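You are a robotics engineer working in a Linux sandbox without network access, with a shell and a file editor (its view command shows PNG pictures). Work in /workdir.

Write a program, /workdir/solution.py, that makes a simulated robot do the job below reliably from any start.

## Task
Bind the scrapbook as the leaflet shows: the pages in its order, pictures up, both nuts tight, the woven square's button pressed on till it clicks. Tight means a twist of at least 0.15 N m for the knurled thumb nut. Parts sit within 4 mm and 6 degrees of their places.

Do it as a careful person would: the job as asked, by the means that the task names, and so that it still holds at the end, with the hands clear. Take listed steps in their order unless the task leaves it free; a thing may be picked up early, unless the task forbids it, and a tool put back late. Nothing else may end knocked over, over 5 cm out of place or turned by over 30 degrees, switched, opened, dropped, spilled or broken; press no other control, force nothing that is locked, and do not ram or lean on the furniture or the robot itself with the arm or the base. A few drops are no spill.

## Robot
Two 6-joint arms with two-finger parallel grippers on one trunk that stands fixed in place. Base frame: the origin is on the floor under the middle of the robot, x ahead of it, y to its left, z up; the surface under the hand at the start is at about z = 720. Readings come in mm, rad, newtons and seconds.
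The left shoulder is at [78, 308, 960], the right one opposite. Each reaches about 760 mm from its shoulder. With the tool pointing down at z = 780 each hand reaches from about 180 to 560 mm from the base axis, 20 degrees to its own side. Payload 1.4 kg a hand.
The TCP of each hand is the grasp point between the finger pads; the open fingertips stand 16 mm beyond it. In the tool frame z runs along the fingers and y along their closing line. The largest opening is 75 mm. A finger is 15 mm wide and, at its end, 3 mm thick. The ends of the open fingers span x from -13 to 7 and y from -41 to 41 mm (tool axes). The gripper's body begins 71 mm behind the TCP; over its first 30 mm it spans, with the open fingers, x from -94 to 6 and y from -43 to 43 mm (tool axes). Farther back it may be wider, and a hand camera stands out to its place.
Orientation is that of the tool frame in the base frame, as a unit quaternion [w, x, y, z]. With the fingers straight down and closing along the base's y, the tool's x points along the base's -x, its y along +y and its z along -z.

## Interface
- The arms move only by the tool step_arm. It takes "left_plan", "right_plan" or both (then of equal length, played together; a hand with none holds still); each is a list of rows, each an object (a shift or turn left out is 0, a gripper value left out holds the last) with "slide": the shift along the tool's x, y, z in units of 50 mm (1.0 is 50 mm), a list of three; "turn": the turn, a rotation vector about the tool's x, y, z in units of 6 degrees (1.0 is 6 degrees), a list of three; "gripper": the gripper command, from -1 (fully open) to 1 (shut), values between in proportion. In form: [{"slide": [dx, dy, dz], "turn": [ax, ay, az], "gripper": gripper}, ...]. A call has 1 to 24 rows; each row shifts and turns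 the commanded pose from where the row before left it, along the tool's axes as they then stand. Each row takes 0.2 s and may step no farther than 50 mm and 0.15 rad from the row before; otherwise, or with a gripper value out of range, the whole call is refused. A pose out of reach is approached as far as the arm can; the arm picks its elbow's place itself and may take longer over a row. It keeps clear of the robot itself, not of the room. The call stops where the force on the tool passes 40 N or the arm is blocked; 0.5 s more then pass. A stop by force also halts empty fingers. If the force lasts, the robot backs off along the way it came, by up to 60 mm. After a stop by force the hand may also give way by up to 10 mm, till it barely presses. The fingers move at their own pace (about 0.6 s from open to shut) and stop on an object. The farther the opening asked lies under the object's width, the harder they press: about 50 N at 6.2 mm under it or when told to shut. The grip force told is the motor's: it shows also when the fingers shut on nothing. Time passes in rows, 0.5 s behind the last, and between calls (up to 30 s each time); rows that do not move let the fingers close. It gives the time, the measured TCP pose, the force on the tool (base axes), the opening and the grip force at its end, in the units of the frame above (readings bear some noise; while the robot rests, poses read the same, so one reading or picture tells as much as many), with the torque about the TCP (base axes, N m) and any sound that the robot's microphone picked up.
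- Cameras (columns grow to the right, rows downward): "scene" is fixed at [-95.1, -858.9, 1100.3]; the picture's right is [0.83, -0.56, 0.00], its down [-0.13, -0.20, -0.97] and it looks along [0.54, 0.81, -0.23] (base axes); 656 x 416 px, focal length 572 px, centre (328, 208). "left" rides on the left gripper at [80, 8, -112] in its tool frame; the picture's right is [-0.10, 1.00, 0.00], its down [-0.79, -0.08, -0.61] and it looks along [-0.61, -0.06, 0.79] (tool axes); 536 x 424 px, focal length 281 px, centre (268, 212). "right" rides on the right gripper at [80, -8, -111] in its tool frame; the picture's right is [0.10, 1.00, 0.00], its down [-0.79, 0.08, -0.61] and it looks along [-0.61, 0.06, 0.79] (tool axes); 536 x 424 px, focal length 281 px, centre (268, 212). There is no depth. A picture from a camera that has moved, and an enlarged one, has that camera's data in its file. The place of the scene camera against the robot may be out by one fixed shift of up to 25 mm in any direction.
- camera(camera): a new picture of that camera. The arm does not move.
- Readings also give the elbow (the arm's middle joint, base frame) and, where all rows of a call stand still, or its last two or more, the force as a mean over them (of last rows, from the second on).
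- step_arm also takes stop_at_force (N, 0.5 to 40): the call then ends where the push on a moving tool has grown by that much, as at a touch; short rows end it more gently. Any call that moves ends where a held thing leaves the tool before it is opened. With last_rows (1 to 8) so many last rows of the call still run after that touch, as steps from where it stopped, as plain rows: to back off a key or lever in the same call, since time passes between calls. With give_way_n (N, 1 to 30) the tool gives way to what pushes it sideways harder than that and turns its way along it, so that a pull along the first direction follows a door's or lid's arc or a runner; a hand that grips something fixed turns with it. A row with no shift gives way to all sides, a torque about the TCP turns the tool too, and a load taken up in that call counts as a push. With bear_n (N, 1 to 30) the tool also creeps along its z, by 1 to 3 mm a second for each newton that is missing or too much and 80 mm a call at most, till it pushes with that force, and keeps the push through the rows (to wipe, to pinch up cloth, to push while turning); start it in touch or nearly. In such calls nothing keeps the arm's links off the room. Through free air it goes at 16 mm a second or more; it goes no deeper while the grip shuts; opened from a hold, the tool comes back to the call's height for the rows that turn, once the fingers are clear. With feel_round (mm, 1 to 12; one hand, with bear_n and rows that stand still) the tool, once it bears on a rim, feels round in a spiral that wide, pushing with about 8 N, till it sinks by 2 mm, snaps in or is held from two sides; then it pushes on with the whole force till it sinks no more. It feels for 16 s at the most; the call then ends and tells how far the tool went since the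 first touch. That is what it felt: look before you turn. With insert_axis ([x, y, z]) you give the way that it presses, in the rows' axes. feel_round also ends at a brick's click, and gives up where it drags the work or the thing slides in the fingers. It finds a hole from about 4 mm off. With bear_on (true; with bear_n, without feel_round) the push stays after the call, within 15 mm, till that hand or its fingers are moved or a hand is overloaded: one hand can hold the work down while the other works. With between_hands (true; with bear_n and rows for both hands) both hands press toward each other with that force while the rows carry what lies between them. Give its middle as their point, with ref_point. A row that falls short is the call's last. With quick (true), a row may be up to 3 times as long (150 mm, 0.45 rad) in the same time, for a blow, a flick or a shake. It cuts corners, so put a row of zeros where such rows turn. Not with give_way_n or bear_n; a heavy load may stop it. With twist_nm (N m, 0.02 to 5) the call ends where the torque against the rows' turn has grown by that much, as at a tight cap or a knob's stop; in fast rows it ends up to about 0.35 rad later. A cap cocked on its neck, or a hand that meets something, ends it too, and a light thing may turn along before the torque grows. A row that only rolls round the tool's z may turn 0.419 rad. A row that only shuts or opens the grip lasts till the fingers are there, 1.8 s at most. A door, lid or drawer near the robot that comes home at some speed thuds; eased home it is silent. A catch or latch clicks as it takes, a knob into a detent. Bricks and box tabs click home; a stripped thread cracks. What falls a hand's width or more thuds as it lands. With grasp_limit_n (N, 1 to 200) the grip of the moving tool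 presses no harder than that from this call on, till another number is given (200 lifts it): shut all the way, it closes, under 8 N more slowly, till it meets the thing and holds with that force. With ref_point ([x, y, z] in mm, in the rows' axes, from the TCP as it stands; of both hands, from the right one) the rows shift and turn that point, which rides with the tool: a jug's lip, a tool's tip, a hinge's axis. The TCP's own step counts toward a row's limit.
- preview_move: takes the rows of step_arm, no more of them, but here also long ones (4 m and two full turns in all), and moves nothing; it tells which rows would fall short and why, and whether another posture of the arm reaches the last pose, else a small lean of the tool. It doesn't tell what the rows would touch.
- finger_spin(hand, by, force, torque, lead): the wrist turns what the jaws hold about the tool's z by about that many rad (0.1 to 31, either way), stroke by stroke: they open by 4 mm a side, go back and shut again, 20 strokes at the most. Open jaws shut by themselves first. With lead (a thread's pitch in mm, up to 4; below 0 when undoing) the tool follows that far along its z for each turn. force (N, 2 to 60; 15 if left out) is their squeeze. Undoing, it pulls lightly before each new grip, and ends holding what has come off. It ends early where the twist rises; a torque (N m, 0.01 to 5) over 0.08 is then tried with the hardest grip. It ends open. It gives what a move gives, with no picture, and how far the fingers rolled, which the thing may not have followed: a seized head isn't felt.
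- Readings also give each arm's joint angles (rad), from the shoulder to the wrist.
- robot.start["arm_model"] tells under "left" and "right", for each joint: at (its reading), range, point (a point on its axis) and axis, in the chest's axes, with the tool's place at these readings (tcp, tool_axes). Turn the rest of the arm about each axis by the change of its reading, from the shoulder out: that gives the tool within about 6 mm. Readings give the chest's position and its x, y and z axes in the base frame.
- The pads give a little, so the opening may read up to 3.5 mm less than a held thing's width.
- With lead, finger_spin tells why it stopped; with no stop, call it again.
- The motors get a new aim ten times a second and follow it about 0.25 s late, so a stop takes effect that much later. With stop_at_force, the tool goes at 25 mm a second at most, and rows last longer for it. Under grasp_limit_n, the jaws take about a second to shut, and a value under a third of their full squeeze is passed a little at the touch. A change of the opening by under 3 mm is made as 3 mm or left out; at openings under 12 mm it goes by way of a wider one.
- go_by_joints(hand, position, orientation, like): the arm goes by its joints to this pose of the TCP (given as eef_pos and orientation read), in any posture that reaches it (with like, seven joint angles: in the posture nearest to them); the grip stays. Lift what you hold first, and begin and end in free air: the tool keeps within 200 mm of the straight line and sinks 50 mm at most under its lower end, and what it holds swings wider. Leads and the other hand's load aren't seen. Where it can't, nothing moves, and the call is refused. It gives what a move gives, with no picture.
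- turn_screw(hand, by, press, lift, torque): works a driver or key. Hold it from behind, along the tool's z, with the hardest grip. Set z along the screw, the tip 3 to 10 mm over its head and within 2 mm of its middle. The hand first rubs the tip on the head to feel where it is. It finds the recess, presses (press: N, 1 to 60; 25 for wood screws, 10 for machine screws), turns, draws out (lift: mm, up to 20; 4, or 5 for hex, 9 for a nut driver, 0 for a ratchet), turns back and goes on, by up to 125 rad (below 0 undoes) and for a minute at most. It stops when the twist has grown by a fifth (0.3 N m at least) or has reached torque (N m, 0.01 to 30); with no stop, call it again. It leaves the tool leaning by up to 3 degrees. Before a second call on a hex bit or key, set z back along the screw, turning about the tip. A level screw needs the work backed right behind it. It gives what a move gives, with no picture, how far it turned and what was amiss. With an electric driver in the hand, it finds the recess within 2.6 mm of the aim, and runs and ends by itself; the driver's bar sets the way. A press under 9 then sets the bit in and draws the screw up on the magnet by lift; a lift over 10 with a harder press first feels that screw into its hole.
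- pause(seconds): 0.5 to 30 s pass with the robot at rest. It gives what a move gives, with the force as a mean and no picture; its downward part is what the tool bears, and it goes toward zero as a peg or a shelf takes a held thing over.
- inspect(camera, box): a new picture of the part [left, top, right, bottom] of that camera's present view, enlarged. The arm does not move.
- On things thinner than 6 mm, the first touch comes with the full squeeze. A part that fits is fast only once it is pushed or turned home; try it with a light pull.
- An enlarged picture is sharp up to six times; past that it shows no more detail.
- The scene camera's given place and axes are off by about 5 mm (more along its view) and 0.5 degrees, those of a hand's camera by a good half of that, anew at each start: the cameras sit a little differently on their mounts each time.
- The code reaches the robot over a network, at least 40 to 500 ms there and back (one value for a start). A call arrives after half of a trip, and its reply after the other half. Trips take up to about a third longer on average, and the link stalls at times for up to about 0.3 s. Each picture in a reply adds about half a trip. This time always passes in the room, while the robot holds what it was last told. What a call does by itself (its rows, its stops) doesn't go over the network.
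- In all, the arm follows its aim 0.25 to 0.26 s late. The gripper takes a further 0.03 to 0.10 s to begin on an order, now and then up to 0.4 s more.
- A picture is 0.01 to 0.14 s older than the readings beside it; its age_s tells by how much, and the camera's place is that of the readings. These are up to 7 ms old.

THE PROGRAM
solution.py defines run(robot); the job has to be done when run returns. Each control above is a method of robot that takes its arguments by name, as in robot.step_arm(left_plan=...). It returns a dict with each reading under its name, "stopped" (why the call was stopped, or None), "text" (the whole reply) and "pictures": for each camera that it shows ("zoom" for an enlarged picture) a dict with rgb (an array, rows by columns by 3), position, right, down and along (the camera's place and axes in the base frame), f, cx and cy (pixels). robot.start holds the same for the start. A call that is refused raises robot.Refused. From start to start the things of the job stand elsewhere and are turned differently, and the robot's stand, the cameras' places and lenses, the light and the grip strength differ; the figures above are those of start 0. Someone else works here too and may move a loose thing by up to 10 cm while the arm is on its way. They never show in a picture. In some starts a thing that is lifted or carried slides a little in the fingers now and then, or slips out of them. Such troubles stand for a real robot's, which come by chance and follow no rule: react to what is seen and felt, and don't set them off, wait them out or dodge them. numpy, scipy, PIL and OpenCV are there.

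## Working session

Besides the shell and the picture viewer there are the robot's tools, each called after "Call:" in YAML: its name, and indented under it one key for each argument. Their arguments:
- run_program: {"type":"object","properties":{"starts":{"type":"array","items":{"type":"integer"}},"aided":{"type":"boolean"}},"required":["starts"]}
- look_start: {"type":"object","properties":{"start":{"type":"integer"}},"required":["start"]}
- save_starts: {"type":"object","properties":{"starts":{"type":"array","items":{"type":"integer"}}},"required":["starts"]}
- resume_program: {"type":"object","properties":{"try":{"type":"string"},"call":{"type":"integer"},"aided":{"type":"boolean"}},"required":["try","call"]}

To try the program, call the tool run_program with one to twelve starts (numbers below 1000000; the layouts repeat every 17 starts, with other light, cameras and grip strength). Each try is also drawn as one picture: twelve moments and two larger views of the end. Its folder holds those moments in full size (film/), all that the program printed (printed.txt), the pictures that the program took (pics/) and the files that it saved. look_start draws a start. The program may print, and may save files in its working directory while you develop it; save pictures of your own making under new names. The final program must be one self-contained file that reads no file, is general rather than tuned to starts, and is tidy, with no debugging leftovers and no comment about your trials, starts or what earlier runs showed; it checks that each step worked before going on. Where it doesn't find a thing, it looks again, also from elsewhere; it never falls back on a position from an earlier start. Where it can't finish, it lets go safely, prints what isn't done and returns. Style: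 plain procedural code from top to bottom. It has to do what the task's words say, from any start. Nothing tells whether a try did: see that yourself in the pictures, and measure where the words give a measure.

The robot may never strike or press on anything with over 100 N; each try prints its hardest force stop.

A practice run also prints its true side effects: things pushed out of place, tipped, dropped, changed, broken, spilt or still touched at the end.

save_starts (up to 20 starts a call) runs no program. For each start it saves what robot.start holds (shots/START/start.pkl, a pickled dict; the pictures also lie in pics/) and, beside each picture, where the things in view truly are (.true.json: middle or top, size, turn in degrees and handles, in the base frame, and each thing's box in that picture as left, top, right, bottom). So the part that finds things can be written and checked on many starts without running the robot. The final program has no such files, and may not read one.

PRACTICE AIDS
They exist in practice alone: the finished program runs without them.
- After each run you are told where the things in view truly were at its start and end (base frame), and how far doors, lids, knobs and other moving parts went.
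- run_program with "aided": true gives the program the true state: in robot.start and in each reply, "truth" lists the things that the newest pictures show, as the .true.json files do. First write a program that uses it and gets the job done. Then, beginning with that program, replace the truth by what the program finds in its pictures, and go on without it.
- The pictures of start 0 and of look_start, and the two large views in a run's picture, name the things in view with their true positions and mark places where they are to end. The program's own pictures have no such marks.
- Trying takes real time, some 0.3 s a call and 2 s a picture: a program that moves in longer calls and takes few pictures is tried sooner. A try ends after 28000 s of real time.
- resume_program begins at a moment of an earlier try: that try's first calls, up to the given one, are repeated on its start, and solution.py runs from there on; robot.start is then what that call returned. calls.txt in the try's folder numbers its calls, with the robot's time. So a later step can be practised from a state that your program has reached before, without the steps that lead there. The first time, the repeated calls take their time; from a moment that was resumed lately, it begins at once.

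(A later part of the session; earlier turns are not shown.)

```bash
cd /workdir && cat src/s2_plan.py src/s3_vision.py
```

```text
# ---------------------------------------------------------------- keeping clear

FINGER = np.array([(x, radius, z, radius) for z, radius, places in (
    (14.3, 1.7, (-1.3, 2, 5.3)), (10, 2.3, (-5, 0, 4.7)), (3, 3, (-11, -4, 4)), (-8, 4.5, (-21, -9, 2)),
    (-24, 7.5, (-35, -17, 0)), (-42, 11, (-51, -27, -4)), (-62, 14, (-68, -46, -26, -6))) for x in places])
PALM = np.array([(x, y, -84, 18) for x in (-84, -58, -32, -6) for y in (-32, 0, 32)]
                + [(-44, 0, z, 33) for z in (-112, -140, -166)] + [(15, 0, -125, 12), (45, 0, -125, 12)])


def hand_spheres(hand, opening):
    """Spheres (x, y, z, radius) that stand for the gripper and its camera, in the tool frame."""
    finger = FINGER + [0, opening / 2, 0, 0]
    camera = [*placed(world.arms[hand].mount, [0, 0, -12]), 22]
    return np.vstack([finger, finger * [1, -1, 1, 1], PALM, camera])


def arm_spheres(hand, angles, opening=None, load=None):
    """Spheres that stand for an arm and for the points `load` that it carries."""
    pose, points, _ = chain(hand, angles)
    spheres = hand_spheres(hand, world.arms[hand].opening if opening is None else opening)
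    if load is not None:
        spheres = np.vstack([spheres, np.c_[load, np.zeros(len(load))]])
    spheres[:, :3] = placed(pose, spheres[:, :3])
    wrist = placed(pose, [-44, 0, -166])
    motor = np.c_[wrist + np.outer([0.6, 1.2], points[4] - wrist), [34, 34]]
    links = np.vstack([np.linspace(points[3], points[2], 7), np.linspace(points[2], points[1], 5)[1:3]])
    return np.vstack([spheres, motor, np.c_[links, np.r_[40, np.full(8, 46)]]])


def put_box(name, pose, low, high):
    """Notes an obstacle that spans low to high in the frame `pose`."""
    low, high = np.array(low, float), np.array(high, float)
    world.boxes[name] = (pose @ shift(*(low + high) / 2), (high - low) / 2)


def box_distances(points, skip=()):
    """How far each point lies from the nearest obstacle."""
    boxes = [box for name, box in world.boxes.items() if name not in skip]
    poses, halves = np.array([box[0] for box in boxes]), np.array([box[1] for box in boxes])
    beyond = np.abs((points[None] - poses[:, None, :3, 3]) @ poses[:, :3, :3]) - halves[:, None]
    return (norm(np.maximum(beyond, 0), axis=2) + np.minimum(beyond.max(2), 0)).min(0)


def room(spheres, skip=()):
    return (box_distances(spheres[:, :3], skip) - spheres[:, 3]).min()


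def apart(spheres, others):
    """How much farther two arms are apart than they need to be."""
    return (norm(spheres[:, None, :3] - others[None, :, :3], axis=2) - spheres[:, 3:] - others[:, 3]).min() - 18


def spheres_now(hand):
    return arm_spheres(hand, joints(hand), load=world.arms[hand].load)


def ease(hand, angles):
    """1 for a posture well inside the joints' limits and the arm's reach, below 0 for one that won't do."""
    limits, read = world.arms[hand].limits, as_read(hand, angles)
    margin = min((read - limits[:, 0]).min(), (limits[:, 1] - read).min())
    return min(1.0, (margin - 0.05) / 0.15, (read[2] - 0.42) / 0.7)


def comfort(hand, pose):
    """The ease of the posture for a pose of the tool."""
    angles = solve(hand, pose)
    return -1 if angles is None else ease(hand, angles)


def within_reach(hand, pose, pivot=(0, 0, 0), least=0.25):
    """A pose of the tool, leaned about one of its points as little as the arm's reach asks for."""
    for lean in np.r_[np.arange(0, 3, 0.25), np.arange(3, 20)]:
        leaned = about(pose, pivot, turn(y=-lean))
        if comfort(hand, leaned) > least:
            return leaned
    return pose


def parked(hand):
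    side = 1 if hand == "left" else -1
    return solve(hand, shift(270, 400 * side, 990) @ turn(z=25 * side) @ turn(y=-10) @ DOWN)


def legs(hand, stops, pace):
    """Rows of joint angles through the stops, about `pace` mm apart."""
    path = []
    for start, end in zip(stops, stops[1:]):
        size = gap(tool_at(hand, start), tool_at(hand, end))
        length = max(norm(size[:3]), 280 * norm(size[3:]), 0.6 * (np.abs(end - start) * LEVER).max())
        path += [start + (end - start) * share for share in eased(int(length / pace) + 1)]
    return path


def route(hand, goal, others):
    """Stops on a clear way to these joint angles, and by how much it lacks room."""
    arm, start = world.arms[hand], joints(hand)

    def clear(angles):
        spheres = arm_spheres(hand, angles, load=arm.load)
        return min(room(spheres), apart(spheres, others) + 15)

    def raised(angles, rise, draw):
        change = np.array([0, -rise - draw, 1.6 * draw, rise - 0.6 * draw, 0, 0])
        return np.clip(angles + change, arm.limits[:, 0] + 0.1, arm.limits[:, 1] - 0.1)

    ends = [(tool_at(hand, angles), clear(angles) - 1) for angles in (start, goal)]
    lifts = [(0.12, 0), (0.25, 0), (0.1, 0.25), (0.4, 0), (0.3, 0.3), (0.2, 0.55)]
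    ways = [[start, goal]]
    for lift in lifts:
        up, down = raised(start, *lift), raised(goal, *lift)
        ways += [[start, up, goal], [start, down, goal], [start, up, down, goal]]
    ways += [[start, raised(start, *lift), parked(hand), raised(goal, *lift), goal] for lift in lifts]
    best = None
    for stops in ways:
        lack = 0
        for angles in legs(hand, stops, 18):
            here = tool_at(hand, angles)
            need = min([world.margin] + [free + 0.2 * norm(gap(end, here)[:3]) for end, free in ends])
            lack = max(lack, need - clear(angles))
            if best and lack > best[1]:
                break
        if not best or lack < best[1]:
            best = stops, lack
        if lack <= 0:
            break
    return best


def travel(hand, goal, opening=None, within=None):
    """Takes an arm to these joint angles on a clear way; the other arm makes room if it has to."""
    if goal is None:
        return False
    arm = world.arms[hand]
    make_room(hand, goal)
    if within or arm.load is not None:
        aim_here(hand)
    if opening is not None and opening < arm.opening:
        grip(hand, opening)
    stops, lack = route(hand, goal, spheres_now(OTHER[hand]))
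    if lack > 3 and route(hand, goal, arm_spheres(OTHER[hand], parked(OTHER[hand])))[1] < lack - 3:
        park(OTHER[hand])
        stops, lack = route(hand, goal, spheres_now(OTHER[hand]))
    if lack > 0: note("lack", hand, lack)
    if lack > world.margin / 2 or not follow(hand, legs(hand, stops, 36 if arm.load is None else 22)):
        return False
    if opening is not None and opening > arm.opening:
        grip(hand, opening)
    if within:
        settle(hand, goal, within)
    return True


def park(hand):
    if np.abs(joints(hand) - parked(hand)).max() > 0.08:
        stops, _ = route(hand, parked(hand), spheres_now(OTHER[hand]))
        follow(hand, legs(hand, stops, 36 if world.arms[hand].load is None else 22))


def make_room(hand, angles):
    """Parks the other arm if it stands in the way of this posture."""
    if apart(arm_spheres(hand, angles, load=world.arms[hand].load), spheres_now(OTHER[hand])) < 0:
        park(OTHER[hand])


def viewpoints(hand, target, distances):
    """Postures from which a hand's camera has the target just above its fingertips, each with the camera's pose."""
    arm = world.arms[hand]
    ray = np.array([0, -0.36, 1])
    toward = target - arm.points[0]
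    azimuth = np.degrees(np.arctan2(toward[1], toward[0]))
    for yaw, pitch, lean, distance in product((0, -40, 40, -80, 80), (-12, 8, 28), (0, -22, 22, -42, 42), distances):
        pose = turn(z=azimuth) @ turn(x=lean) @ turn(y=-pitch) @ turn(z=yaw) @ DOWN
        pose[:3, 3] = target - placed(pose @ arm.mount, distance * ray / norm(ray))
        angles = solve(hand, pose)
        if angles is not None and ease(hand, angles) > 0.3:
            if room(arm_spheres(hand, angles, FULL_OPENING)) > world.margin:
                yield angles, pose @ arm.mount


def in_sight(camera, points, spheres):
    """The share of the points that a camera has in its picture, not hidden by any of the spheres."""
    eye, local = camera[:3, 3], placed(inv(camera), points)
    lengths = norm(points - eye, axis=1)
    along = (spheres[:, :3] - eye) @ ((points - eye) / lengths[:, None]).T
    beside = norm(spheres[:, :3] - eye, axis=1, keepdims=True) ** 2 - along ** 2
    hidden = ((beside < spheres[:, 3:] ** 2) & (along > spheres[:, 3:]) & (along < lengths)).any(0)
    return (~hidden & (np.abs(local[:, :2]) < local[:, 2:] * [0.88, 0.69]).all(1)).mean()


def look(hand, points, offset, worker=np.zeros((0, 4))):
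    """Brings a hand's camera as near as it can to `offset` from the points, with these in sight.

    It keeps clear of `worker`, the spheres of the other arm at its work.
    """
    views, target = [], (points.min(0) + points.max(0)) / 2
    for angles, camera in viewpoints(hand, target, norm(offset) * np.array([1, 1.25])):
        own = arm_spheres(hand, angles, FULL_OPENING)
        free = apart(own, worker) if len(worker) else np.inf
        if free > 20:
            unseen = 1 - in_sight(camera, points, np.vstack([own[:2 * len(FINGER)], worker]))
            cost = norm(camera[:3, 3] - target - offset) + 60 * (1 - ease(hand, angles)) + 600 * unseen
            views.append((cost + 3 * max(0, 55 - free), angles))
    return any(travel(hand, angles, FULL_OPENING) for _, angles in sorted(views, key=lambda view: view[0])[:4])


# ---------------------------------------------------------------- pictures

# hue and its tolerance in degrees, and the least saturation
COLOURS = {"teal": (180, 24, 0.3), "wood": (36, 13, 0.2), "brass": (42, 13, 0.45), "thread": (40, 16, 0.3),
           "pink": (322, 35, 0.13), "red": (359, 13, 0.45), "orange": (26, 12, 0.42), "yellow": (49, 13, 0.35),
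           "green": (118, 35, 0.25), "purple": (267, 25, 0.25)}


def likeness(rgb, colour):
    """From 0 to 1: how well white-balanced pixels fit a colour of the kit."""
    hue, saturation, value = np.moveaxis(cv2.cvtColor(np.float32(rgb), cv2.COLOR_RGB2HSV), -1, 0)
    lit = np.clip((value - 12) / 15, 0, 1)
    if colour == "grey":
        return lit * np.clip((0.24 - saturation) / 0.1, 0, 1)
    middle, tolerance, least = COLOURS[colour]
    off = np.abs((hue - middle + 180) % 360 - 180)
    return lit * np.clip(3 - 2.5 * off / tolerance, 0, 1) * np.clip(0.5 + (saturation - least) / 0.12, 0, 1)


def white_balance(rgb):
    """Gains that make the room's greys grey."""
    pixels, gains = rgb[::4, ::4].reshape(-1, 3).astype(float), np.ones(3)
    pixels = pixels[(pixels.min(1) > 40) & (pixels.max(1) < 235)]
    for spread in (0.35, 0.2, 0.12):
        even = pixels * gains
        greys = pixels[np.ptp(even, axis=1) < spread * even.max(1)]
        if len(greys) > 100:
            gains = 1 / np.median(greys / greys.mean(1, keepdims=True), axis=0)
    return gains


def true_camera(hand, read):
    """The true pose of a hand's camera at these joint readings."""
    arm = world.arms[hand]
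    return tool_at(hand, read + joint_errors(hand, read)) @ arm.mount @ arm.lens


def take(hand, around=None):
    """A picture of a hand's camera: all that it sees, or enlarged to the points `around`."""
    arm, angles = world.arms[hand], motor_angles(hand)
    if around is None:
        shot = world.robot.camera(camera=hand)["pictures"][hand]
        arm.balance = white_balance(shot["rgb"])
    else:
        whole = world.robot.start["pictures"][hand]
        size = np.array(whole["rgb"].shape[1::-1])
        lens = SimpleNamespace(pose=true_camera(hand, angles), f=whole["f"], centre=[whole["cx"], whole["cy"]])
        pixels = project(lens, around)
        span = size * np.clip((np.ptp(pixels, axis=0) / size).max(), 1 / 5, 1)
        corner = np.clip((pixels.min(0) + pixels.max(0) - span) / 2, 0, size - span)
        box = [int(edge) for edge in (*corner, *(corner + span))]
        shot = world.robot.inspect(camera=hand, box=box)["pictures"]["zoom"]
    read = solve(hand, arm.base @ read_camera(shot) @ inv(arm.mount), angles, True)
    picture = SimpleNamespace(hand=hand, read=read, pose=true_camera(hand, read), f=shot["f"],
                              centre=[shot["cx"], shot["cy"]], rgb=np.float32(shot["rgb"] * arm.balance))
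    picture.open = unhidden(picture)
    return picture


def project(picture, points):
    local = (points - picture.pose[:3, 3]) @ picture.pose[:3, :3]
    return picture.f * local[..., :2] / np.maximum(local[..., 2:], 1) + picture.centre


def on_plane(picture, pixels, height):
    """The points at this height that pixels show."""
    rays = np.c_[(pixels - np.array(picture.centre)) / picture.f, np.ones(len(pixels))] @ picture.pose[:3, :3].T
    return picture.pose[:3, 3] + rays * (height - picture.pose[2, 3]) / np.minimum(rays[:, 2:], -0.05)


def pixels_at(image, places):
    """An image's values at a table of places; nought outside it."""
    places = np.float32(np.clip(places - 0.5, -9, 9999))
    return cv2.remap(image, places[..., 0], places[..., 1], cv2.INTER_LINEAR)


def unhidden(picture):
    """1 where the robot doesn't hide the view."""
    mask = np.ones(picture.rgb.shape[:2], np.float32)
    for hand in HANDS:
        spheres = arm_spheres(hand, joints(hand), width(hand))
        fingers = spheres[:2 * len(FINGER)].reshape(2, -1, 4)
        for group in [*fingers, *spheres[2 * len(FINGER):, None]]:
            depth = (group[:, :3] - picture.pose[:3, 3]) @ picture.pose[:3, 2]
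            if (depth > group[:, 3] + 15).all():
                ring = circle(1, 10) @ picture.pose[:3, :2].T
                rim = project(picture, group[:, None, :3] + group[:, None, 3:] * ring).reshape(-1, 2)
                cv2.fillConvexPoly(mask, cv2.convexHull(np.int32(np.clip(rim, -3e4, 3e4))), 0)
    return mask


# ---------------------------------------------------------------- shapes and their fit to pictures

def circle(radius, count):
    angles = (np.arange(count) + 0.5) * 2 * np.pi / count
    return radius * np.c_[np.cos(angles), np.sin(angles)]


def edge(colour, points, normals, top, bottom):
    """Points along the rim of a flat part between two heights, with the directions that lead out of the part."""
    count = len(points)
    return SimpleNamespace(colour=colour, points=np.c_[points, np.full(count, top)],
                           normals=np.c_[normals, np.zeros(count)], depth=top - bottom, radii=None)


def rod(colour, diameter, top, bottom, middle):
    """The two flanks of an upright rod."""
    heights = np.repeat(np.arange(bottom, top, 0.75), 2)
    return SimpleNamespace(colour=colour, points=np.c_[np.tile(middle, (len(heights), 1)), heights],
                           radii=np.resize([diameter / 2, -diameter / 2], len(heights)))


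def portion(part, keep):
    """Those points of a rim for which keep(x, y) holds."""
    chosen = keep(*part.points[:, :2].T)
    return SimpleNamespace(**{**vars(part), "points": part.points[chosen], "normals": part.normals[chosen]})


def oblong(colour, size, top, bottom, middle=(0, 0), corner=2.0, spacing=3.0):
    points, normals = [], []
    for axis, side in product((0, 1), (-1, 1)):
        reach = size[1 - axis] / 2 - corner
        for along in np.linspace(-reach, reach, int(2 * reach / spacing) + 2):
            points.append(np.roll([side * size[axis] / 2, along], axis) + middle)
            normals.append(np.roll([side, 0], axis))
    return edge(colour, points, normals, top, bottom)


def disc(colour, diameter, top, bottom, middle=(0, 0), count=48):
    """The rim of a disc or, with a diameter below nought, of a hole."""
    return edge(colour, circle(diameter / 2, count) + middle, circle(1, count), top, bottom)


def outline(part, pose, eye):
    """The points of a part that bound it as seen from `eye`, and the ways across that outline."""
    points, up = placed(pose, part.points), pose[:3, 2]
    if part.radii is not None:
        across = np.cross(points - eye, up) * part.radii[:, None]
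        across /= norm(across, axis=1, keepdims=True)
        return points + across * np.abs(part.radii)[:, None], across
    normals = part.normals @ pose[:3, :3].T
    across = np.cross(points - eye, np.cross(up, normals))
    across *= np.sign((across * normals).sum(1, keepdims=True) + 1e-9) / norm(across, axis=1, keepdims=True)
    return points - np.outer(across @ up < 0, up) * part.depth, across


def profiles(part, pose, picture, reach):
    """How clearly a picture shows a part's outline, up to `reach` mm beside each point of it that may be seen.

    Gives the points, the ways across the outline, the offsets along these ways and a table of clearness.
    """
    points, across = outline(part, pose, picture.pose[:3, 3])
    rays = points - picture.pose[:3, 3]
    pixel = max(np.median(rays @ picture.pose[:3, 2]), 40) / picture.f
    half = int(reach / pixel) + 6
    spots = points[:, None] + across[:, None] * (np.arange(-half, half + 1) * pixel)[:, None]
    along = pixel * np.cross(across, rays / norm(rays, axis=1, keepdims=True))[:, None]
    profile = np.mean([pixels_at(picture.rgb, project(picture, spots + side * along)) for side in (-1.3, 0, 1.3)], axis=0)
    profile = cv2.blur(profile, (2, 1), anchor=(0, 0))[:, :-1]
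    seen = pixels_at(picture.open, project(picture, spots))[:, :-1] > 0.9
    slope = norm(np.diff(profile, axis=1), axis=2) / (profile[:, 1:].max(2) + profile[:, :-1].max(2) + 40)
    clear = slope[:, 3:-3] * seen[:, 1:-6] * seen[:, 6:-1]
    if part.colour in COLOURS:
        like = cv2.blur(likeness(profile, part.colour), (3, 1))
        clear *= like[:, 1:-6] * (1 - 0.85 * like[:, 6:-1])
    keep = seen[:, half - 3] & seen[:, half + 2]
    return points[keep], across[keep], np.arange(4 - half, half - 3) * pixel, clear[keep], slope[keep]


def trace(part, pose, picture, reach):
    """For each point of a part's outline: the point, the way across, where along it the outline shows, how clearly."""
    points, across, offsets, clear, slope = profiles(part, pose, picture, reach)
    pixel = offsets[1] - offsets[0]
    best = (clear * np.exp(-0.5 * (offsets / (reach + 2 * pixel)) ** 2)).argmax(1)
    rows = np.arange(len(best))
    near = slope[rows[:, None], best[:, None] + 3 + np.arange(-2, 3)] ** 2 + 1e-12
    found = offsets[best] + pixel * (near @ np.arange(-2, 3)) / near.sum(1)
    return points, across, found, np.clip(clear[rows, best] / 0.03, 0, 1)


def line_up(shape, pose, picture, reach):
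    """The pose shifted across the view, by up to `reach` mm, to where the whole outline shows best."""
    ray = placed(pose, shape[0].points.mean(0)) - picture.pose[:3, 3]
    steps = np.array(list(product(np.linspace(-reach, reach, 61), repeat=2)))
    shifts = steps[norm(steps, axis=1) <= reach] @ np.linalg.svd(ray[None])[2][1:]
    scores = np.zeros(len(shifts))
    for part in shape:
        _, across, offsets, clear, _ = profiles(part, pose, picture, reach + 1)
        if len(clear):
            pixel = offsets[1] - offsets[0]
            clear = cv2.GaussianBlur(np.float32(clear / (clear + 0.03)), (0, 1), max(0.3, reach / 20) / pixel)
            columns = np.clip(np.rint((across @ shifts.T - offsets[0]) / pixel).astype(int), 0, len(offsets) - 1)
            scores += np.take_along_axis(clear, columns, 1).sum(0)
    return shift(*shifts[scores.argmax()]) @ pose


def fit(shape, pose, pictures, spread, reach):
    """Fits a shape's pose to its outline in the pictures.

    `spread` tells how far the pose may be off in each of its own six directions (mm, degrees). Gives the pose and
    the share of the outline that bears it out.
    """
    weights = 1 / np.r_[spread[:3], np.radians(spread[3:])] ** 2
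    guess = pose
    for reach in np.geomspace(reach, 0.8, 5):
        traces = [trace(part, pose, picture, reach) for part in shape for picture in pictures]
        points, across, found, clear = (np.concatenate(column) for column in zip(*traces))
        slopes = np.c_[across @ pose[:3, :3], np.cross(points - pose[:3, 3], across) @ pose[:3, :3]]
        away, change = gap(np.eye(4), inv(guess) @ pose), np.zeros(6)
        for scale in np.geomspace(reach, reach / 4, 5):
            trust = 4 * clear / (1 + ((found - slopes @ change) / scale) ** 2) ** 2
            change = np.linalg.solve(slopes.T * trust @ slopes + np.diag(weights),
                                     slopes.T * trust @ found - weights * away)
        pose = pose @ step(change)
    return pose, ((clear > 0.3) & (np.abs(found - slopes @ change) < 0.6)).sum() / (len(found) + 15)


def grid(origin, xs, ys, yaws=(0,), pose=np.eye(4)):
    """Poses of a part that stands like `pose`, shifted and turned in the frame `origin`."""
    turned = np.array([turn(z=yaw) @ pose for yaw in yaws])
    poses = np.tile(turned, (len(xs) * len(ys), 1, 1))
    poses[:, :2, 3] += np.repeat(list(product(xs, ys)), len(yaws), axis=0)
    return origin @ poses


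def scan(shape, poses, picture, inset=1.5):
    """From 0 to 1 for each pose: how well the picture shows the shape there."""
    rgb, shape = cv2.blur(picture.rgb, (2, 2)), [part for part in shape if part.colour]
    colours = {part.colour for part in shape}
    layers = {colour: np.dstack([rgb, likeness(rgb, colour)]) for colour in colours}
    scores = np.zeros(len(poses))
    middles = project(picture, placed(np.eye(4), poses[:, :3, :3] @ shape[0].points.mean(0) + poses[:, :3, 3]))
    in_view = np.flatnonzero((np.abs(middles - np.array(rgb.shape[1::-1]) / 2) < np.array(rgb.shape[1::-1]) / 2 + 30).all(1))
    for chosen in np.array_split(in_view, len(in_view) // 20000 + 1) if len(in_view) else []:
        total, seen, count = 0, 0, 0
        for part in shape:
            every = slice(None, None, max(1, len(part.points) // 20))
            points, normals = part.points[every], inset * part.normals[every]
            places = [project(picture, spots @ poses[chosen, :3, :3].swapaxes(1, 2) + poses[chosen, None, :3, 3])
                      for spots in (points - normals, points + normals, points + normals - [0, 0, part.depth])]
            inner, *outers = (pixels_at(layers[part.colour], spots) for spots in places)
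            contrast = np.max([np.clip(12 * norm(inner[..., :3] - outer[..., :3], axis=2)
                                       / (inner[..., :3].max(2) + outer[..., :3].max(2) + 40), 0, 1)
                               * (1 - 0.7 * outer[..., 3] * (part.colour != "grey")) for outer in outers], axis=0)
            visible = pixels_at(picture.open, places[0]) * pixels_at(picture.open, places[1])
            total, seen, count = total + (inner[..., 3] * contrast * visible).sum(1), seen + visible.sum(1), count + len(points)
        scores[chosen] = total / np.maximum(seen, 0.75 * count)
    return scores


def peaks(poses, scores, least, spacing=12):
    """The best poses that lie apart from each other, with their scores."""
    found = []
    for index in np.argsort(-scores)[:np.count_nonzero(scores > least)]:
        if all(norm(poses[index, :3, 3] - pose[:3, 3]) > spacing for pose, _ in found):
            found.append((poses[index], scores[index]))
    return found
```

```bash
cd /workdir && cat src/s4_calib.py src/s5_parts.py
```

```text
# ---------------------------------------------------------------- the book and the arms' errors

TABLE = 720.0
BOOK_HEIGHT = 18.0
HOLES = [(-28, 0), (28, 0)]
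SPINE = shift(y=52.2)  # midway between the posts, in the book's frame
TIP = 37.8
RACK_TOP = 7.0
LEAFLET = shift(154, 0, -BOOK_HEIGHT) @ turn(y=26)  # its foot in the book's frame, with z up its face
BACK_COVER = oblong("teal", (96, 133), 0, -2.8, corner=16)
BOOK = [BACK_COVER, oblong("wood", (110.2, 147.2), -4.7, -17.3, corner=23),
        portion(oblong("wood", (110.2, 147.2), 0.85, -17.3, spacing=2), lambda x, y: (abs(x) > 39) & (abs(y) > 57.5)),
        *(rod("thread", 5, 36.5, 28.5, np.add(hole, SPINE[:2, 3])) for hole in HOLES)]


def sight_book(picture):
    """Where a picture shows the bare back cover, or None."""
    mask = np.uint8(likeness(cv2.blur(picture.rgb, (3, 3)), "teal") > 0.5)
    best = None
    for contour in cv2.findContours(mask, cv2.RETR_EXTERNAL, cv2.CHAIN_APPROX_NONE)[0]:
        if cv2.contourArea(contour) < 1200:
            continue
        points = np.float32(on_plane(picture, contour[:, 0] + 0.5, TABLE + BOOK_HEIGHT)[:, :2])
        middle, size, yaw = cv2.minAreaRect(points)
        if size[0] > size[1]:
            size, yaw = size[::-1], yaw + 90
        inside = cv2.drawContours(np.zeros_like(mask), [contour], 0, 1, -1) > 0
        if np.abs(np.log(np.divide(size, (96, 133)))).max() > 0.3 or mask[inside].mean() < 0.93:
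            continue
        pose = shift(*middle, TABLE + BOOK_HEIGHT) @ turn(z=(yaw + 90) % 180 - 90)
        pose, _ = fit([BACK_COVER], pose, [picture], (30, 30, 30, 6, 6, 6), 14)
        pose, share = fit([BACK_COVER], pose, [picture], (30, 30, 30, 6, 6, 6), 3)
        rim = project(picture, placed(pose, BACK_COVER.points + 2.5 * BACK_COVER.normals - [0, 0, 3]))[None]
        if share > 0.6 and likeness(pixels_at(picture.rgb, rim), "wood").mean() > 0.4 and (not best or share > best[1]):
            best = pose, share
    return best and best[0]


def note_furniture():
    """Notes what stands round the jig."""
    foot = world.book @ shift(z=-BOOK_HEIGHT)
    put_box("jig", foot, (-56, -75, 0), (56, 75, 19))
    for post in HOLES:
        put_box(post, world.book @ SPINE @ shift(*post), (-3, -3, 0), (3, 3, 40))
    put_box("rack", foot, (-120, -283, 0), (128, -167, 25))
    put_box("pages", foot, (-105, -275, 0), (115, -175, 150))
    put_box("spacer stand", foot, (2, 109, 0), (78, 321, 14))
    put_box("square's plate", foot, (-110, 245, 0), (-40, 315, 3))
    put_box("square stand", foot, (-104, 251, 0), (-46, 309, 19))
    put_box("leaflet", world.book @ LEAFLET, (-6, -220, 0), (190, world.leaflet_end + 8, 300))
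    put_box("other kit", foot, (-200, -700, 0), (400, -345, 140))


def calibrate(sightings):
    """Finds the arms' errors and the book's pose that agree with all sightings of the book."""
    usual = np.repeat([0.04, 0.04, 0.003, 2.5, 0.006, 4, 0.01], 3)

    def misses(values):
        world.book = shift(*values[42:44], TABLE + BOOK_HEIGHT) @ turn(z=values[44])
        for hand, errors in zip(HANDS, values[:42].reshape(2, -1) * usual):
            arm = world.arms[hand]
            arm.offsets, arm.give, arm.lens = errors[:6], errors[6:9] + [0, 0, 0.004], step(errors[9:15])
            arm.base = shift(*arm.points[0]) @ step(errors[15:]) @ shift(*-arm.points[0])
        gaps = [gap(world.book, true_camera(hand, read) @ seen) for hand, read, seen in sightings]
        return np.r_[(gaps / np.array([0.7, 0.7, 0.7, 0.004, 0.004, 0.003])).ravel(), values[:42]]

    first = np.r_[world.errors, world.book[:2, 3], heading(world.book)]
    values = least_squares(misses, first, loss="soft_l1", f_scale=2, xtol=1e-4, ftol=1e-4).x
    world.errors, world.misses = values[:42], misses(values)[:-42].reshape(-1, 6)
    note_furniture()


def find_book():
    """Looks over the table from high up till a hand's camera shows the back cover."""
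    for x, y in ((400, 60), (400, -120), (500, 60), (500, -120), (330, 250), (330, -300)):
        hand = "left" if y > 0 else "right"
        base = world.arms[hand].points[0]
        azimuth = np.degrees(np.arctan2(y - base[1], x - base[0]))
        pose = shift(x, y, TABLE) @ turn(z=azimuth) @ shift(-130, 0, 270) @ turn(y=-12) @ DOWN
        angles = solve(hand, pose)
        if angles is not None and ease(hand, angles) > 0 and travel(hand, angles, FULL_OPENING):
            book = sight_book(take(hand))
            if book is not None:
                world.book = shift(*book[:2, 3], TABLE + BOOK_HEIGHT) @ turn(z=heading(book))
                note_furniture()
                return True
    return False


def learn_arms():
    """Looks at the back cover in many postures of each arm, to learn how far the arms' readings are off."""
    sightings = []
    for hand in HANDS:
        park(OTHER[hand])
        tried, count = [], 0
        for margin, distances, wanted in ((55, (300,), 2), (25, (220, 290, 380), 9)):
            world.margin = margin
            views = [angles for angles, camera in viewpoints(hand, world.book[:3, 3], distances)
                     if camera[2, 3] - world.book[2, 3] > 0.68 * norm(gap(camera, world.book)[:3])]
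            while views and count < wanted:
                views.sort(key=lambda angles: min([norm((angles - other) * np.sqrt(LEVER)) for other in tried] or [-norm(angles[4:] - [1.57, 0])]))
                tried.append(views.pop())
                if not travel(hand, tried[-1], FULL_OPENING):
                    continue
                book = sight_book(take(hand))
                if book is None or norm(gap(book, world.book)[:3]) > 90:
                    continue
                close = take(hand, placed(book, 1.25 * BACK_COVER.points))
                book, share = fit(BOOK, book, [close], (15, 15, 15, 4, 4, 4), 2.5)
                if share > 0.6:
                    sightings.append((hand, close.read, inv(close.pose) @ book))
                    count += 1
                    calibrate(sightings)
        if count < 5:
            return False
    world.margin = 14
    return True


def find_leaflet_end():
    """Finds where the white leaflet ends on the left, since things may lie close beside it."""
    ys = np.arange(120, 290)
    face = placed(world.book @ LEAFLET, [[(0, y, z) for y in ys] for z in range(4, 30, 3)])
    for offset in ((-130, 0, 230), (-90, 90, 230)):
        if look("left", face[::8, ::24].reshape(-1, 3), np.array(offset)):
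            picture = take("left")
            places = project(picture, face)
            light = np.log(pixels_at(picture.rgb, places).min(2).max(0) + 10)
            light[pixels_at(picture.open, places).min(0) < 1] = np.nan
            fall = np.nan_to_num(np.convolve(light, np.repeat([-1, 1], 8) / 8, "valid"))
            note("leaflet", fall.max(), ys[8 + fall.argmax()], np.isnan(light).mean())
            if fall.max() > 0.3:
                world.leaflet_end = ys[8 + fall.argmax()]
                return note_furniture()


def begin(robot):
    world.robot, world.reading, world.boxes, world.margin = robot, robot.start, {}, 30
    world.errors, world.sounds, world.leaflet_end = np.zeros(42), "", 255
    world.stack, world.cover, world.nuts = 1.5, None, 0
    world.arms = {hand: make_arm(hand) for hand in HANDS}
    for hand in HANDS:
        aim_here(hand)
    put_box("table", np.eye(4), (150, -900, 600), (1000, 900, TABLE))
    put_box("loose things", np.eye(4), (150, -900, 600), (1000, 900, TABLE + 20))
    put_box("platform", np.eye(4), (-60, -400, 780), (182, 400, 862))
    put_box("pages", np.eye(4), (200, -700, TABLE), (800, 100, 870))


# ---------------------------------------------------------------- the parts and where to look for them

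# A part's frame lies on its underside, midway between its holes or in its middle, with the book's axes once bound.
PAGES = ("red", "orange", "yellow", "green", "purple")
FORE_EDGE = -114.4
UPRIGHT = turn(z=90) @ turn(x=-90)  # how pages stand in the rack: holes down, picture toward the robot


def holes(colour, top):
    return [disc(colour, -6.6, top, 0, hole, 24) for hole in HOLES]


def page_shape(colour):
    tab = 36 - 18 * PAGES.index(colour)
    block = oblong(colour, (66.2, 79.7), 2, 5, (0, -64))
    block.normals *= -1
    return [portion(oblong(colour, (90, 125.1), 2, 0, (0, FORE_EDGE + 62.55)),
                    lambda x, y: (y > FORE_EDGE + 1) | (abs(x - tab) > 10)),
            portion(oblong(colour, (16, 18), 2, 0, (tab, FORE_EDGE - 9), 3, 2), lambda x, y: y < FORE_EDGE - 1),
            block, *holes(colour, 2)]


SHAPES = {
    **{colour: page_shape(colour) for colour in PAGES},
    "cover": [oblong("teal", (96, 133), 3, 0, (0, -SPINE[1, 3])), *holes("teal", 3)],
    "spacer": [oblong("grey", (90, 16), 3, 0, spacing=2), oblong(None, (90, 16), 3, 3, spacing=2),
               *(disc("grey", -6.6, 3, 3, hole, 32) for hole in HOLES)],
    "nut": [disc("brass", 25, 12, 3, count=20), disc("brass", -5.4, 12, 12, count=12),
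            disc(None, 25, 12, 3), disc(None, 25, 12, 12), disc(None, -5.4, 12, 12, count=40)],
    "square": [oblong("pink", (10.4, 10.4), 3, 3, (10.4 * i, 10.4 * j), 1.5, 4)
               for i, j in product(range(-2, 3), repeat=2) if (i + j) % 2 == 0 and (i or j)],
    "button": [disc("wood", 24.4, 9.1, 0), disc(None, 24.4, 9.1, 9.1, count=24)]}


def points_of(shape):
    return np.vstack([part.points for part in shape])


def around(shape, pose, border=8.0):
    """The corners of a box round a shape."""
    points = points_of(shape)
    return placed(pose, list(product(*zip(points.min(0) - border, points.max(0) + border))))


def find_in_rack(kind):
    """The pose of a page or of the front cover in the rack, or None."""
    shape = [portion(part, lambda x, y: y < -90) for part in SHAPES[kind][:2]] if kind in PAGES else SHAPES[kind][:1]
    poses = grid(world.book @ shift(z=-1), np.arange(-140, 150, 1.5), np.arange(-245, -204, 2), pose=UPRIGHT)
    views = [(-10, (-150, 0, 230)), (60, (-150, 0, 230)), (-80, (-150, 0, 230)), (0, (-110, -90, 230))]
    for x, offset in views if kind in PAGES else [(110, (-220, 0, 150)), *views]:
        if not look("right", placed(world.book, [[x, -270, 110], [x, -180, 110]]), np.array(offset)):
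            continue
        for pose, score in peaks(poses, scan(shape, poses, take("right")), 0.4)[:2]:
            close = take("right", around(shape, pose))
            pose, share = fit(shape, pose, [close], (5, 1.5, 5, 2, 2, 1), 4)
            note(kind, "score %.2f share %.2f" % (score, share), (inv(world.book) @ pose)[:3, 3])
            if share > 0.45:
                return pose
    return None


def find_lying(kind, poses, places, least):
    """The pose of a part that lies in one of the poses, looked for over these places of the table; or None."""
    shape = SHAPES[kind]
    for x, y in places:
        ring = placed(world.book @ shift(x, y), np.c_[circle(50, 8), np.zeros(8)])
        hands = sorted(HANDS, key=lambda hand: norm(world.arms[hand].points[1] - ring.mean(0)))
        hand = next((hand for hand in hands if look(hand, ring, np.array([-40, 0, 260]))), None)
        if hand is None:
            continue
        for pose, score in peaks(poses, scan(shape, poses, take(hand)), 0.5)[:4]:
            close = take(hand, around(shape, pose, 15))
            pose, share = fit(shape, line_up(shape, pose, close, 5), [close], (5, 5, 1.5, 0.5, 0.5, 5), 2)
            note(kind, "score %.2f share %.2f" % (score, share), gap(world.book, pose) * [1, 1, 1, 57, 57, 57])
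            if share > least:
                return pose
    return None


def find_loose(kind):
    """The pose of a nut or of the button on the bare table, or None."""
    poses = grid(world.book @ shift(z=-BOOK_HEIGHT), np.arange(-270, 350, 2), np.arange(-270, 370, 2))
    poses = poses[box_distances(poses[:, :3, 3] + [0, 0, 10], ("table", "loose things")) > 6]
    places = ((-105, -30), (105, -50), (-105, 130), (110, 130), (-100, 290), (150, 290), (260, 300), (0, -125), (-180, -130))
    return find_lying(kind, poses, places, 0.72)
```

```bash
cd /workdir && cat src/s6_hold.py src/s7_pages.py
```

```text
# ---------------------------------------------------------------- holding a part under the other hand's eye

TILTS = (10, 15, 20, 25, 30, 35, 40, 45)
YAWS = np.arange(-130, 131, 10)


def note_held(hand, kind, pose):
    """Notes where in the hand a part is."""
    arm = world.arms[hand]
    arm.held = inv(tool(hand)) @ pose
    arm.load = placed(arm.held, points_of(SHAPES[kind])[::4])


def holds(hand):
    """Whether a hand has a part. One that has lost its part is noted as empty."""
    arm = world.arms[hand]
    if arm.load is not None and width(hand) < 0.3 * arm.grasped:
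        note("LOST", hand, width(hand), arm.grasped)
        arm.load = None
    return arm.load is not None


def close_on(hand, kind, pose, size, force=200):
    """Shuts the fingers on a part that is `size` mm across, and notes it as held if they come to that."""
    world.arms[hand].grasped = grip(hand, 0, force)
    note("  grip", kind, width(hand), world.reading[hand + "_gripper_force"])
    if not size - 3.6 < width(hand) < size + 2.5:
        return False
    note_held(hand, kind, pose)
    return True


def let_go(hand, opening, rise=45):
    aim_here(hand)
    grip(hand, opening)
    world.arms[hand].load = None
    glide(hand, within_reach(hand, shift(z=rise) @ tool(hand)), 7)


def holding(hand, pose):
    """The tool's pose at which the held part has this pose."""
    return pose @ inv(world.arms[hand].held)


def watch(hand, worker, points):
    """Sets a camera up to watch the points over the book, and finds how far its pose is off."""
    points = np.vstack([points, placed(world.book, points_of(BOOK)[::6])])
    offset = (-30, 150, 200) if hand == "left" else (20, -150, 190)
    if not look(hand, points, np.array(offset), np.vstack([worker, spheres_now(OTHER[hand])])):
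        return False
    take(hand)
    picture = take(hand, around(BOOK, world.book, 3))
    seen, share = fit(BOOK, world.book, [picture], (3, 3, 3, 0.6, 0.6, 0.6), 4)
    world.correction = world.book @ inv(seen)
    note("watch", hand, "eye", (inv(world.book) @ picture.pose)[:3, 3].round(), "share %.2f" % share, gap(world.book, seen) * [1, 1, 1, 57, 57, 57])
    return share > 0.2


def closed_book(eye):
    """The closed book's outline in the front cover's frame: beyond the edges that face the eye, the back cover's."""
    front, back = SHAPES["cover"][0], SimpleNamespace(**vars(BACK_COVER))
    back.points = placed(inv(world.cover) @ world.book, back.points)
    facing = [((placed(inv(world.cover), eye) - part.points) * part.normals).sum(1) > 0 for part in (front, back)]
    return [portion(front, lambda x, y: ~facing[0]), portion(back, lambda x, y: facing[1])]


def sight_cover(hand):
    """Finds, by the covers of the closed book, how far the pose of a hand's camera is off."""
    picture = take(hand, around(SHAPES["cover"], world.cover, 3))
    shape = [part for part in closed_book(picture.pose[:3, 3]) if len(part.points)]
    seen, share = fit(shape, world.cover, [picture], (2, 2, 1, 0.4, 0.4, 0.6), 6)
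    world.correction = world.cover @ inv(seen) if share > 0.3 else np.eye(4)
    note("  cover %.2f" % share, gap(world.cover, seen) * [1, 1, 1, 57, 57, 57])


def observe(hand, shape, pose, spread, reach):
    """A part's pose near `pose` as the watching camera shows it, and the share of its outline that is seen."""
    picture = take(hand, around(shape, inv(world.correction) @ pose, 4 + reach))
    picture.pose = world.correction @ picture.pose
    return fit(shape, line_up(shape, pose, picture, reach), [picture], spread, max(1.2, reach / 4))


def measure(hand, kind, reach):
    """The pose of the held part, or None: as the other hand's camera shows it or, over the front cover, its own.

    The part may have slid and turned between the pads, but it keeps flat to them.
    """
    held, eye = world.arms[hand].held, OTHER[hand] if world.cover is None else hand
    if not holds(hand):
        return None
    if eye == hand:
        sight_cover(hand)
    spread = np.r_[2, 2, 2, 0.7 + 3 * np.abs(held[1, :3])]
    for slip, reach in [(0, reach), *product((0, 6, -6, 12, -12, 20, -20), [14])]:
        guess = tool(hand) @ shift(z=8) @ turn(y=slip) @ shift(z=-8) @ held
        pose, share = observe(eye, SHAPES[kind], guess, spread, reach)
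        note("  seen %.2f" % share, gap(np.eye(4), inv(world.book @ SPINE) @ pose) * [1, 1, 1, 57.3, 57.3, 57.3], "moved", gap(tool(hand) @ held, pose)[:3])
        if share > 0.58:
            note_held(hand, kind, pose)
            return pose
    return None


def dip(hand, pose, sink):
    """Lifts the tool and lowers it through a pose to `sink` mm below, every joint coming from the same side each time."""
    now = joints(hand)
    high, near, low = (solve(hand, shift(z=z) @ pose, now, True) for z in (11, 3.5, -sink))
    if np.abs(high - now).max() > 0.25 or apart(arm_spheres(hand, low), spheres_now(OTHER[hand])) < 0:
        return False
    back = near - np.where(low >= near, 1, -1) * np.maximum(np.abs(near - high), 3 / LEVER)
    stops, rows = [now, high, back, back, near, near, low], [3, 1, 1, 4, 1, 7]
    return follow(hand, np.vstack([np.linspace(a, b, n + 1)[1:] for a, b, n in zip(stops, stops[1:], rows)]))


def thread_on(hand, kind, seat, sink, near=0.0):
    """Lowers the held part from the pose `seat`, where it meets the tips, by `sink` mm onto them.

    Where it lands more than `near` mm beside them and doesn't sink, the next dip makes up for the miss.
    """
    arm = world.arms[hand]
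    search = np.vstack([[0, 0], [0, 0], [0, 0], circle(0.6, 5), circle(1.2, 7)[::-1]])
    for _ in range(3):
        glide(hand, holding(hand, shift(z=14) @ seat), 6)
        if measure(hand, kind, 9) is None or measure(hand, kind, 3) is None:
            return False
        held, lead = arm.held, np.zeros(6)
        for count, aside in enumerate(search):
            aim = shift(*aside) @ seat
            if not dip(hand, moved(aim, lead) @ inv(held), sink):
                return False
            pose = measure(hand, kind, 5)
            if pose is not None and 1.6 < seat[2, 3] - pose[2, 3] < 0.6 * sink:
                glide(hand, holding(hand, shift(z=-sink) @ seat), 1.5, force=(0, 0, -1.5))
                pose = measure(hand, kind, 5)
            if pose is None:
                return False
            note("  dip", count, aside, lead[[0, 1, 5]] * [1, 1, 57], np.array(world.reading[hand + "_contact_force"]))
            if seat[2, 3] - pose[2, 3] > 3 or norm(gap(seat, pose)[:2]) < near:
                return True
            if norm(gap(held, arm.held) * [1, 1, 1, 40, 40, 40]) > 5:
                break
            lead += gap(pose, aim) * [1, 1, 0, 0, 0, 1] * (0.8 if count == 0 else 0.5)
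    return False


def wobble(hand, pose, force):
    """Bears down at a pose of the tool and rubs by 2 mm to all sides."""
    angles = joints(hand)
    for x, y in [*circle(2, 5)[[0, 2, 4, 1, 3]], (0, 0)]:
        follow(hand, [solve(hand, shift(x, y) @ pose, angles, True)] * 3, force=(0, 0, -force))
        note("  rub", gap(pose, tool(hand))[:3], world.reading[hand + "_contact_force"])


def level(pose):
    return shift(*pose[:3, 3]) @ turn(z=heading(pose))


def pinch(tilt, below):
    """The tool's pose on a part: closing along the part's y, leaning toward its x, the tips `below` its underside."""
    return shift(z=-below) @ turn(y=-tilt) @ DOWN @ shift(-7 if tilt > 8 else -2, 0, -16)


def suits(hand, pose, opening):
    """Above nought where the open hand can stand at a pose and somewhat over it; 1 at the best."""
    postures = [solve(hand, shift(z=z) @ pose) for z in (0, 40)]
    if any(angles is None for angles in postures):
        return -1
    fingers, body = np.split(arm_spheres(hand, postures[0], opening), [2 * len(FINGER)])
    under = [name for name in world.boxes if box_distances(placed(pose, [[2, 0, 16]]) - [0, 0, 8], set(world.boxes) - {name}) < 0]
    return min(*(ease(hand, angles) for angles in postures), room(fingers, under) / 10, (room(body, ["loose things"]) - 5) / 30)


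def best_yaw(hand, poses, hold, opening, yaws=YAWS):
    """How well a part can be gripped in all its poses at best, and the yaw by which they are turned for that."""
    return max((min(suits(hand, pose @ turn(z=yaw) @ hold, opening) for pose in poses) - abs(yaw) / 1e4, yaw) for yaw in yaws)


def pick_up(hand, kind, pose, hold, size, force):
    """Takes a lying part, `size` mm across, with the tool at the pose `hold` on it."""
    shape = SHAPES[kind]
    if not travel(hand, solve(hand, shift(z=40) @ level(pose) @ hold), size + 14, within=1.5):
        return False
    take(hand)
    close = take(hand, around(shape, pose, 12))
    seen, share = fit(shape, line_up(shape, level(pose), close, 8), [close], (4, 4, 2, 0.5, 0.5, 2), 1.5)
    note("  near %.2f" % share, gap(pose, seen) * [1, 1, 1, 57, 57, 57])
    if share < 0.6:
        return False
    grasp = level(seen) @ hold
    glide(hand, shift(z=14) @ grasp, 7, within=2)
    glide(hand, grasp, 3, within=1.5)
    if not close_on(hand, kind, level(seen), size, force):
        let_go(hand, size + 14)
        return False
    glide(hand, shift(z=50) @ grasp, 7)
    return holds(hand)


def set_down(hand):
    """Lays what a hand holds on a free spot of the table."""
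    arm, pose = world.arms[hand], tool(hand)
    spheres = arm_spheres(hand, joints(hand), load=arm.load)
    lowered = shift(z=TABLE + 1 - (spheres[:, 2] - spheres[:, 3]).min()) @ pose
    goals = [shift(*(placed(world.book, [x, y, 0]) - placed(pose, arm.load.mean(0)))[:2]) @ lowered
             for x, y in product((-110, 100, -70, 0), (-60, 20, 100, 160, -125))]
    for goal in goals:
        angles = solve(hand, goal)
        if angles is None or ease(hand, angles) < 0:
            continue
        if room(arm_spheres(hand, angles, load=arm.load), ("table", "loose things")) > 3:
            if travel(hand, solve(hand, shift(z=45) @ goal)):
                glide(hand, goal, 5)
                break
    let_go(hand, min(width(hand) + 20, FULL_OPENING))


# ---------------------------------------------------------------- the pile on the posts

THREAD_END = 27.6  # the height of the posts' shoulders, on which a part may hang


def on_spine(height, tilt=0):
    """The pose of a part on the posts."""
    return world.book @ SPINE @ shift(z=height) @ turn(x=-tilt)


def lies_low(pose):
    """Whether a part on the posts has come down to the pile."""
    return gap(world.book, pose)[2] < min(world.stack + 3.5, THREAD_END - 1)


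def rub_down():
    """Rubs between the posts with shut fingertips, to free a part that hangs on them."""
    spot, rise = on_spine(world.stack + 1), shift(z=TIP + 15 - world.stack)
    plans = [(*best_yaw(hand, [shift(z=5) @ spot], pinch(tilt, 0), 0), hand, tilt) for hand, tilt in product(HANDS, TILTS)]
    worth, yaw, hand, tilt = max(plans, key=lambda plan: plan[0] - plan[3] / 100)
    touch = spot @ turn(z=yaw) @ pinch(tilt, 0)
    if worth > 0 and travel(hand, solve(hand, rise @ touch), 0, within=1.5):
        glide(hand, touch, 2)
        wobble(hand, touch, 3)
        let_go(hand, 0, rise[2, 3])


def joins_pile(hand, kind):
    """Checks that the part just let go lies on the pile, rubs it down if it hangs, and counts it in."""
    rest, eye, watching = on_spine(world.stack), OTHER[hand], True
    for count in range(5):
        if count > 1:
            rub_down()
        if count > 0:
            park(OTHER[eye])
            watching = watch(eye, np.zeros((0, 4)), placed(rest, points_of(SHAPES[kind])[::5]))
        pose, share = observe(eye, SHAPES[kind], rest, (1, 1, 3, 2, 2, 1), 5)
        note("laid %.2f" % share, gap(rest, pose) * [1, 1, 1, 57, 57, 57])
        if watching and share > 0.55 and norm(gap(rest, pose)[:2]) < 3.5 and lies_low(pose):
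            if kind == "cover":
                world.cover = shift(*gap(rest, pose)[:2]) @ rest @ turn(z=heading(inv(rest) @ pose))
            world.stack += 1.7 if kind in PAGES else 3
            put_box("book", world.book, (-48, -80, 0), (48, 67, world.stack))
            return True
        eye = OTHER[eye] if count == 2 else eye
    return False


# ---------------------------------------------------------------- pages

ALONG_PAGE = turn(x=-90) @ turn(z=180)
PAGE_GRIPS = [shift(-5, -82, 2.5) @ turn(z=-lean) @ ALONG_PAGE for lean in (17, 8, 28)]
PAGE_TILT = 26.5


def laying_down():
    """Poses of the open right hand that let a page's fore edge slide off its lower finger, and take it away."""
    return [world.book @ shift(-3, y, world.stack + z) @ turn(x=-tilt) @ ALONG_PAGE @ shift(0, FULL_OPENING / 2, -16)
            for y, z, tilt in ((-52, 9, 50), (-94, 6, 58), (-100, 70, 58))]


def pull_out(foot):
    """Lifts what the right hand holds out of its slot, leaning it about `foot` only where the reach asks for it."""
    start, pull = tool("right"), 0
    for _ in range(10):
        rise = gap(start, tool("right"))[2]
        note("lifted", width("right"), pull, world.reading["right_contact_force"], gap(start, tool("right")) * [1, 1, 1, 57, 57, 57])
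        if rise > 24 or not holds("right"):
            break
        glide("right", within_reach("right", shift(z=rise + 10) @ start, foot, 0), 4, force=(0, 0, pull))
        pull = pull + 2.5 if gap(start, tool("right"))[2] < rise + 3 else pull / 2
    else:
        glide("right", start, 4)
        world.arms["right"].load = None
    return holds("right")


def take_page(colour):
    """Takes a page out of the rack with the right hand and holds it beside the rack."""
    page = find_in_rack(colour)
    if page is None:
        return False
    page = shift(*page[:3, 3]) @ turn(z=heading(world.book)) @ UPRIGHT
    hold = max(PAGE_GRIPS, key=lambda hold: comfort("right", shift(-25, 0, 30) @ page @ hold))
    foot = placed(inv(hold), [0, 0, 0])
    grasp = within_reach("right", page @ hold, foot, 0.02)
    if not travel("right", solve("right", within_reach("right", shift(z=80) @ grasp)), 22, within=1.5):
        return False
    glide("right", within_reach("right", shift(z=30) @ grasp, least=0.1), 8)
    glide("right", grasp, 6, within=2)
    if not close_on("right", colour, tool("right") @ inv(hold), 5) or not pull_out(foot):
        let_go("right", 22, 60)
        return False
    swung = about(shift(z=4) @ tool("right"), [0, 0, -166], world.book @ turn(x=36) @ inv(world.book))
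    glide("right", within_reach("right", swung), 12)
    return holds("right")


def place_page(hand, colour):
    """Hooks the held page's holes on the posts and lets it slide down."""
    seat = on_spine(TIP, PAGE_TILT)
    worker = np.vstack([arm_spheres(hand, solve(hand, pose, nearest=True), FULL_OPENING)
                        for pose in (holding(hand, seat), laying_down()[0])])
    if not (travel(hand, solve(hand, holding(hand, shift(0, -45, 70) @ seat)))
            and watch(OTHER[hand], worker, placed(seat, points_of(SHAPES[colour])[::5]))
            and thread_on(hand, colour, seat, 6.5)):
        return False
    grip(hand, FULL_OPENING)
    world.arms[hand].load = None
    for pose in laying_down():
        glide(hand, pose, 6)
    return True


# ---------------------------------------------------------------- spacers and front cover

PEG = shift(0, -66, 3)  # the foot of the peg, in the cover's frame
PEG_HEIGHT = 9.0


def best_pinch(hand, poses, below, at=np.eye(4)):
    """Of the ways to pinch a part at its spot `at`, the most upright one that has all its poses well in reach."""
    return max((at @ pinch(tilt, below) for tilt in (10, 15, 20, 25, 30, 35)),
               key=lambda hold: min(comfort(hand, shift(z=40) @ pose @ hold) for pose in poses))


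def bring_over(hand, kind, seat):
    """Carries the held part to above its seat, and sets the camera that is to watch it."""
    worker = arm_spheres(hand, solve(hand, holding(hand, seat), nearest=True), width(hand) + 10)
    if world.cover is not None:
        park(OTHER[hand])
    if not travel(hand, solve(hand, holding(hand, shift(z=45) @ seat))):
        return False
    if world.cover is None:
        return watch(OTHER[hand], worker, placed(seat, points_of(SHAPES[kind])[::5]))
    take(hand)
    glide(hand, holding(hand, shift(z=20) @ seat), 6)
    sight_cover(hand)
    return holds(hand)


def place_flat(hand, kind):
    """Threads the held part on the posts, lowers it to the pile and lets it go."""
    seat, rest = on_spine(TIP), on_spine(world.stack)
    if not bring_over(hand, kind, seat) or not thread_on(hand, kind, seat, 7):
        return False
    if kind == "spacer":
        glide(hand, holding(hand, shift(z=4.5) @ rest), 3)
    else:
        glide(hand, holding(hand, shift(z=-1) @ rest), 2, force=(0, 0, -2))
        for _ in range(3):
            pose = measure(hand, kind, 3)
            if pose is None or lies_low(pose):
                break
            wobble(hand, holding(hand, rest), 2.5)
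    let_go(hand, width(hand) + 10, TIP + 25 - world.stack)
    return True


def take_spacer(kind):
    poses = grid(world.book @ shift(z=-4), np.arange(15, 66, 2.5), np.arange(100, 335, 1.5), np.arange(-8, 9, 4))
    spacer = find_lying(kind, poses, ((40, 200), (40, 280), (40, 140)), 0.7)
    if spacer is None:
        return False
    return pick_up("left", kind, spacer, best_pinch("left", (spacer, on_spine(TIP)), 3.5), 16, 20)


def lay_out_cover():
    """Takes the front cover out of the rack by its peg and lays it on the emptied rack."""
    shape, hold = SHAPES["cover"][:1], PEG @ turn(z=-90) @ shift(-2, 0, 1.5) @ turn(y=30) @ DOWN @ shift(3, 0, -16)
    cover = find_in_rack("cover")
    if cover is None:
        return False
    cover = shift(*cover[:3, 3]) @ turn(z=heading(world.book)) @ UPRIGHT
    if not travel("right", solve("right", cover @ hold @ shift(z=-45)), 30, within=1.5):
        return False
    close = take("right")
    cover, share = fit(shape, line_up(shape, cover, close, 6), [close], (4, 2, 4, 1, 1, 1), 2)
    note("  near %.2f" % share, gap(world.book @ UPRIGHT, cover) * [1, 1, 1, 57, 57, 57])
    if share < 0.35:
        return False
    cover = shift(*cover[:3, 3]) @ turn(z=heading(world.book)) @ UPRIGHT
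    glide("right", cover @ hold @ shift(z=-14), 7, within=2)
    glide("right", cover @ hold, 3, within=1.5)
    if not close_on("right", "cover", cover, 8) or not pull_out((0, 0, 0)):
        let_go("right", 30, 0)
        glide("right", tool("right") @ shift(z=-45), 7)
        return False
    world.boxes.pop("cover")
    glide("right", shift(-20, 0, 45) @ tool("right"), 10)
    rest = world.book @ shift(0, -225, RACK_TOP) @ SPINE
    if travel("right", solve("right", holding("right", shift(z=50) @ rest))):
        glide("right", holding("right", shift(z=1) @ rest), 5)
        let_go("right", 30)
    else:
        set_down("right")
    return True


def take_cover(kind):
    """Takes the front cover by its peg. The wrist can't turn it from the rack to the posts without laying it down."""
    if world.boxes.pop("pages", None):
        put_box("cover", world.book, (100, -280, 0), (120, -170, 122))
    if "cover" in world.boxes and not lay_out_cover():
        return False
    poses = grid(world.book @ shift(0, -225, RACK_TOP), np.arange(-40, 41, 2), np.arange(-30, 31, 2), np.arange(-15, 16, 3), SPINE)
    cover = find_lying(kind, poses, ((0, -225), (-40, -200)), 0.6)
    if cover is None:
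        return False
    return pick_up("right", kind, cover, best_pinch("right", (cover, on_spine(TIP)), -1.5, PEG), 8, 200)
```

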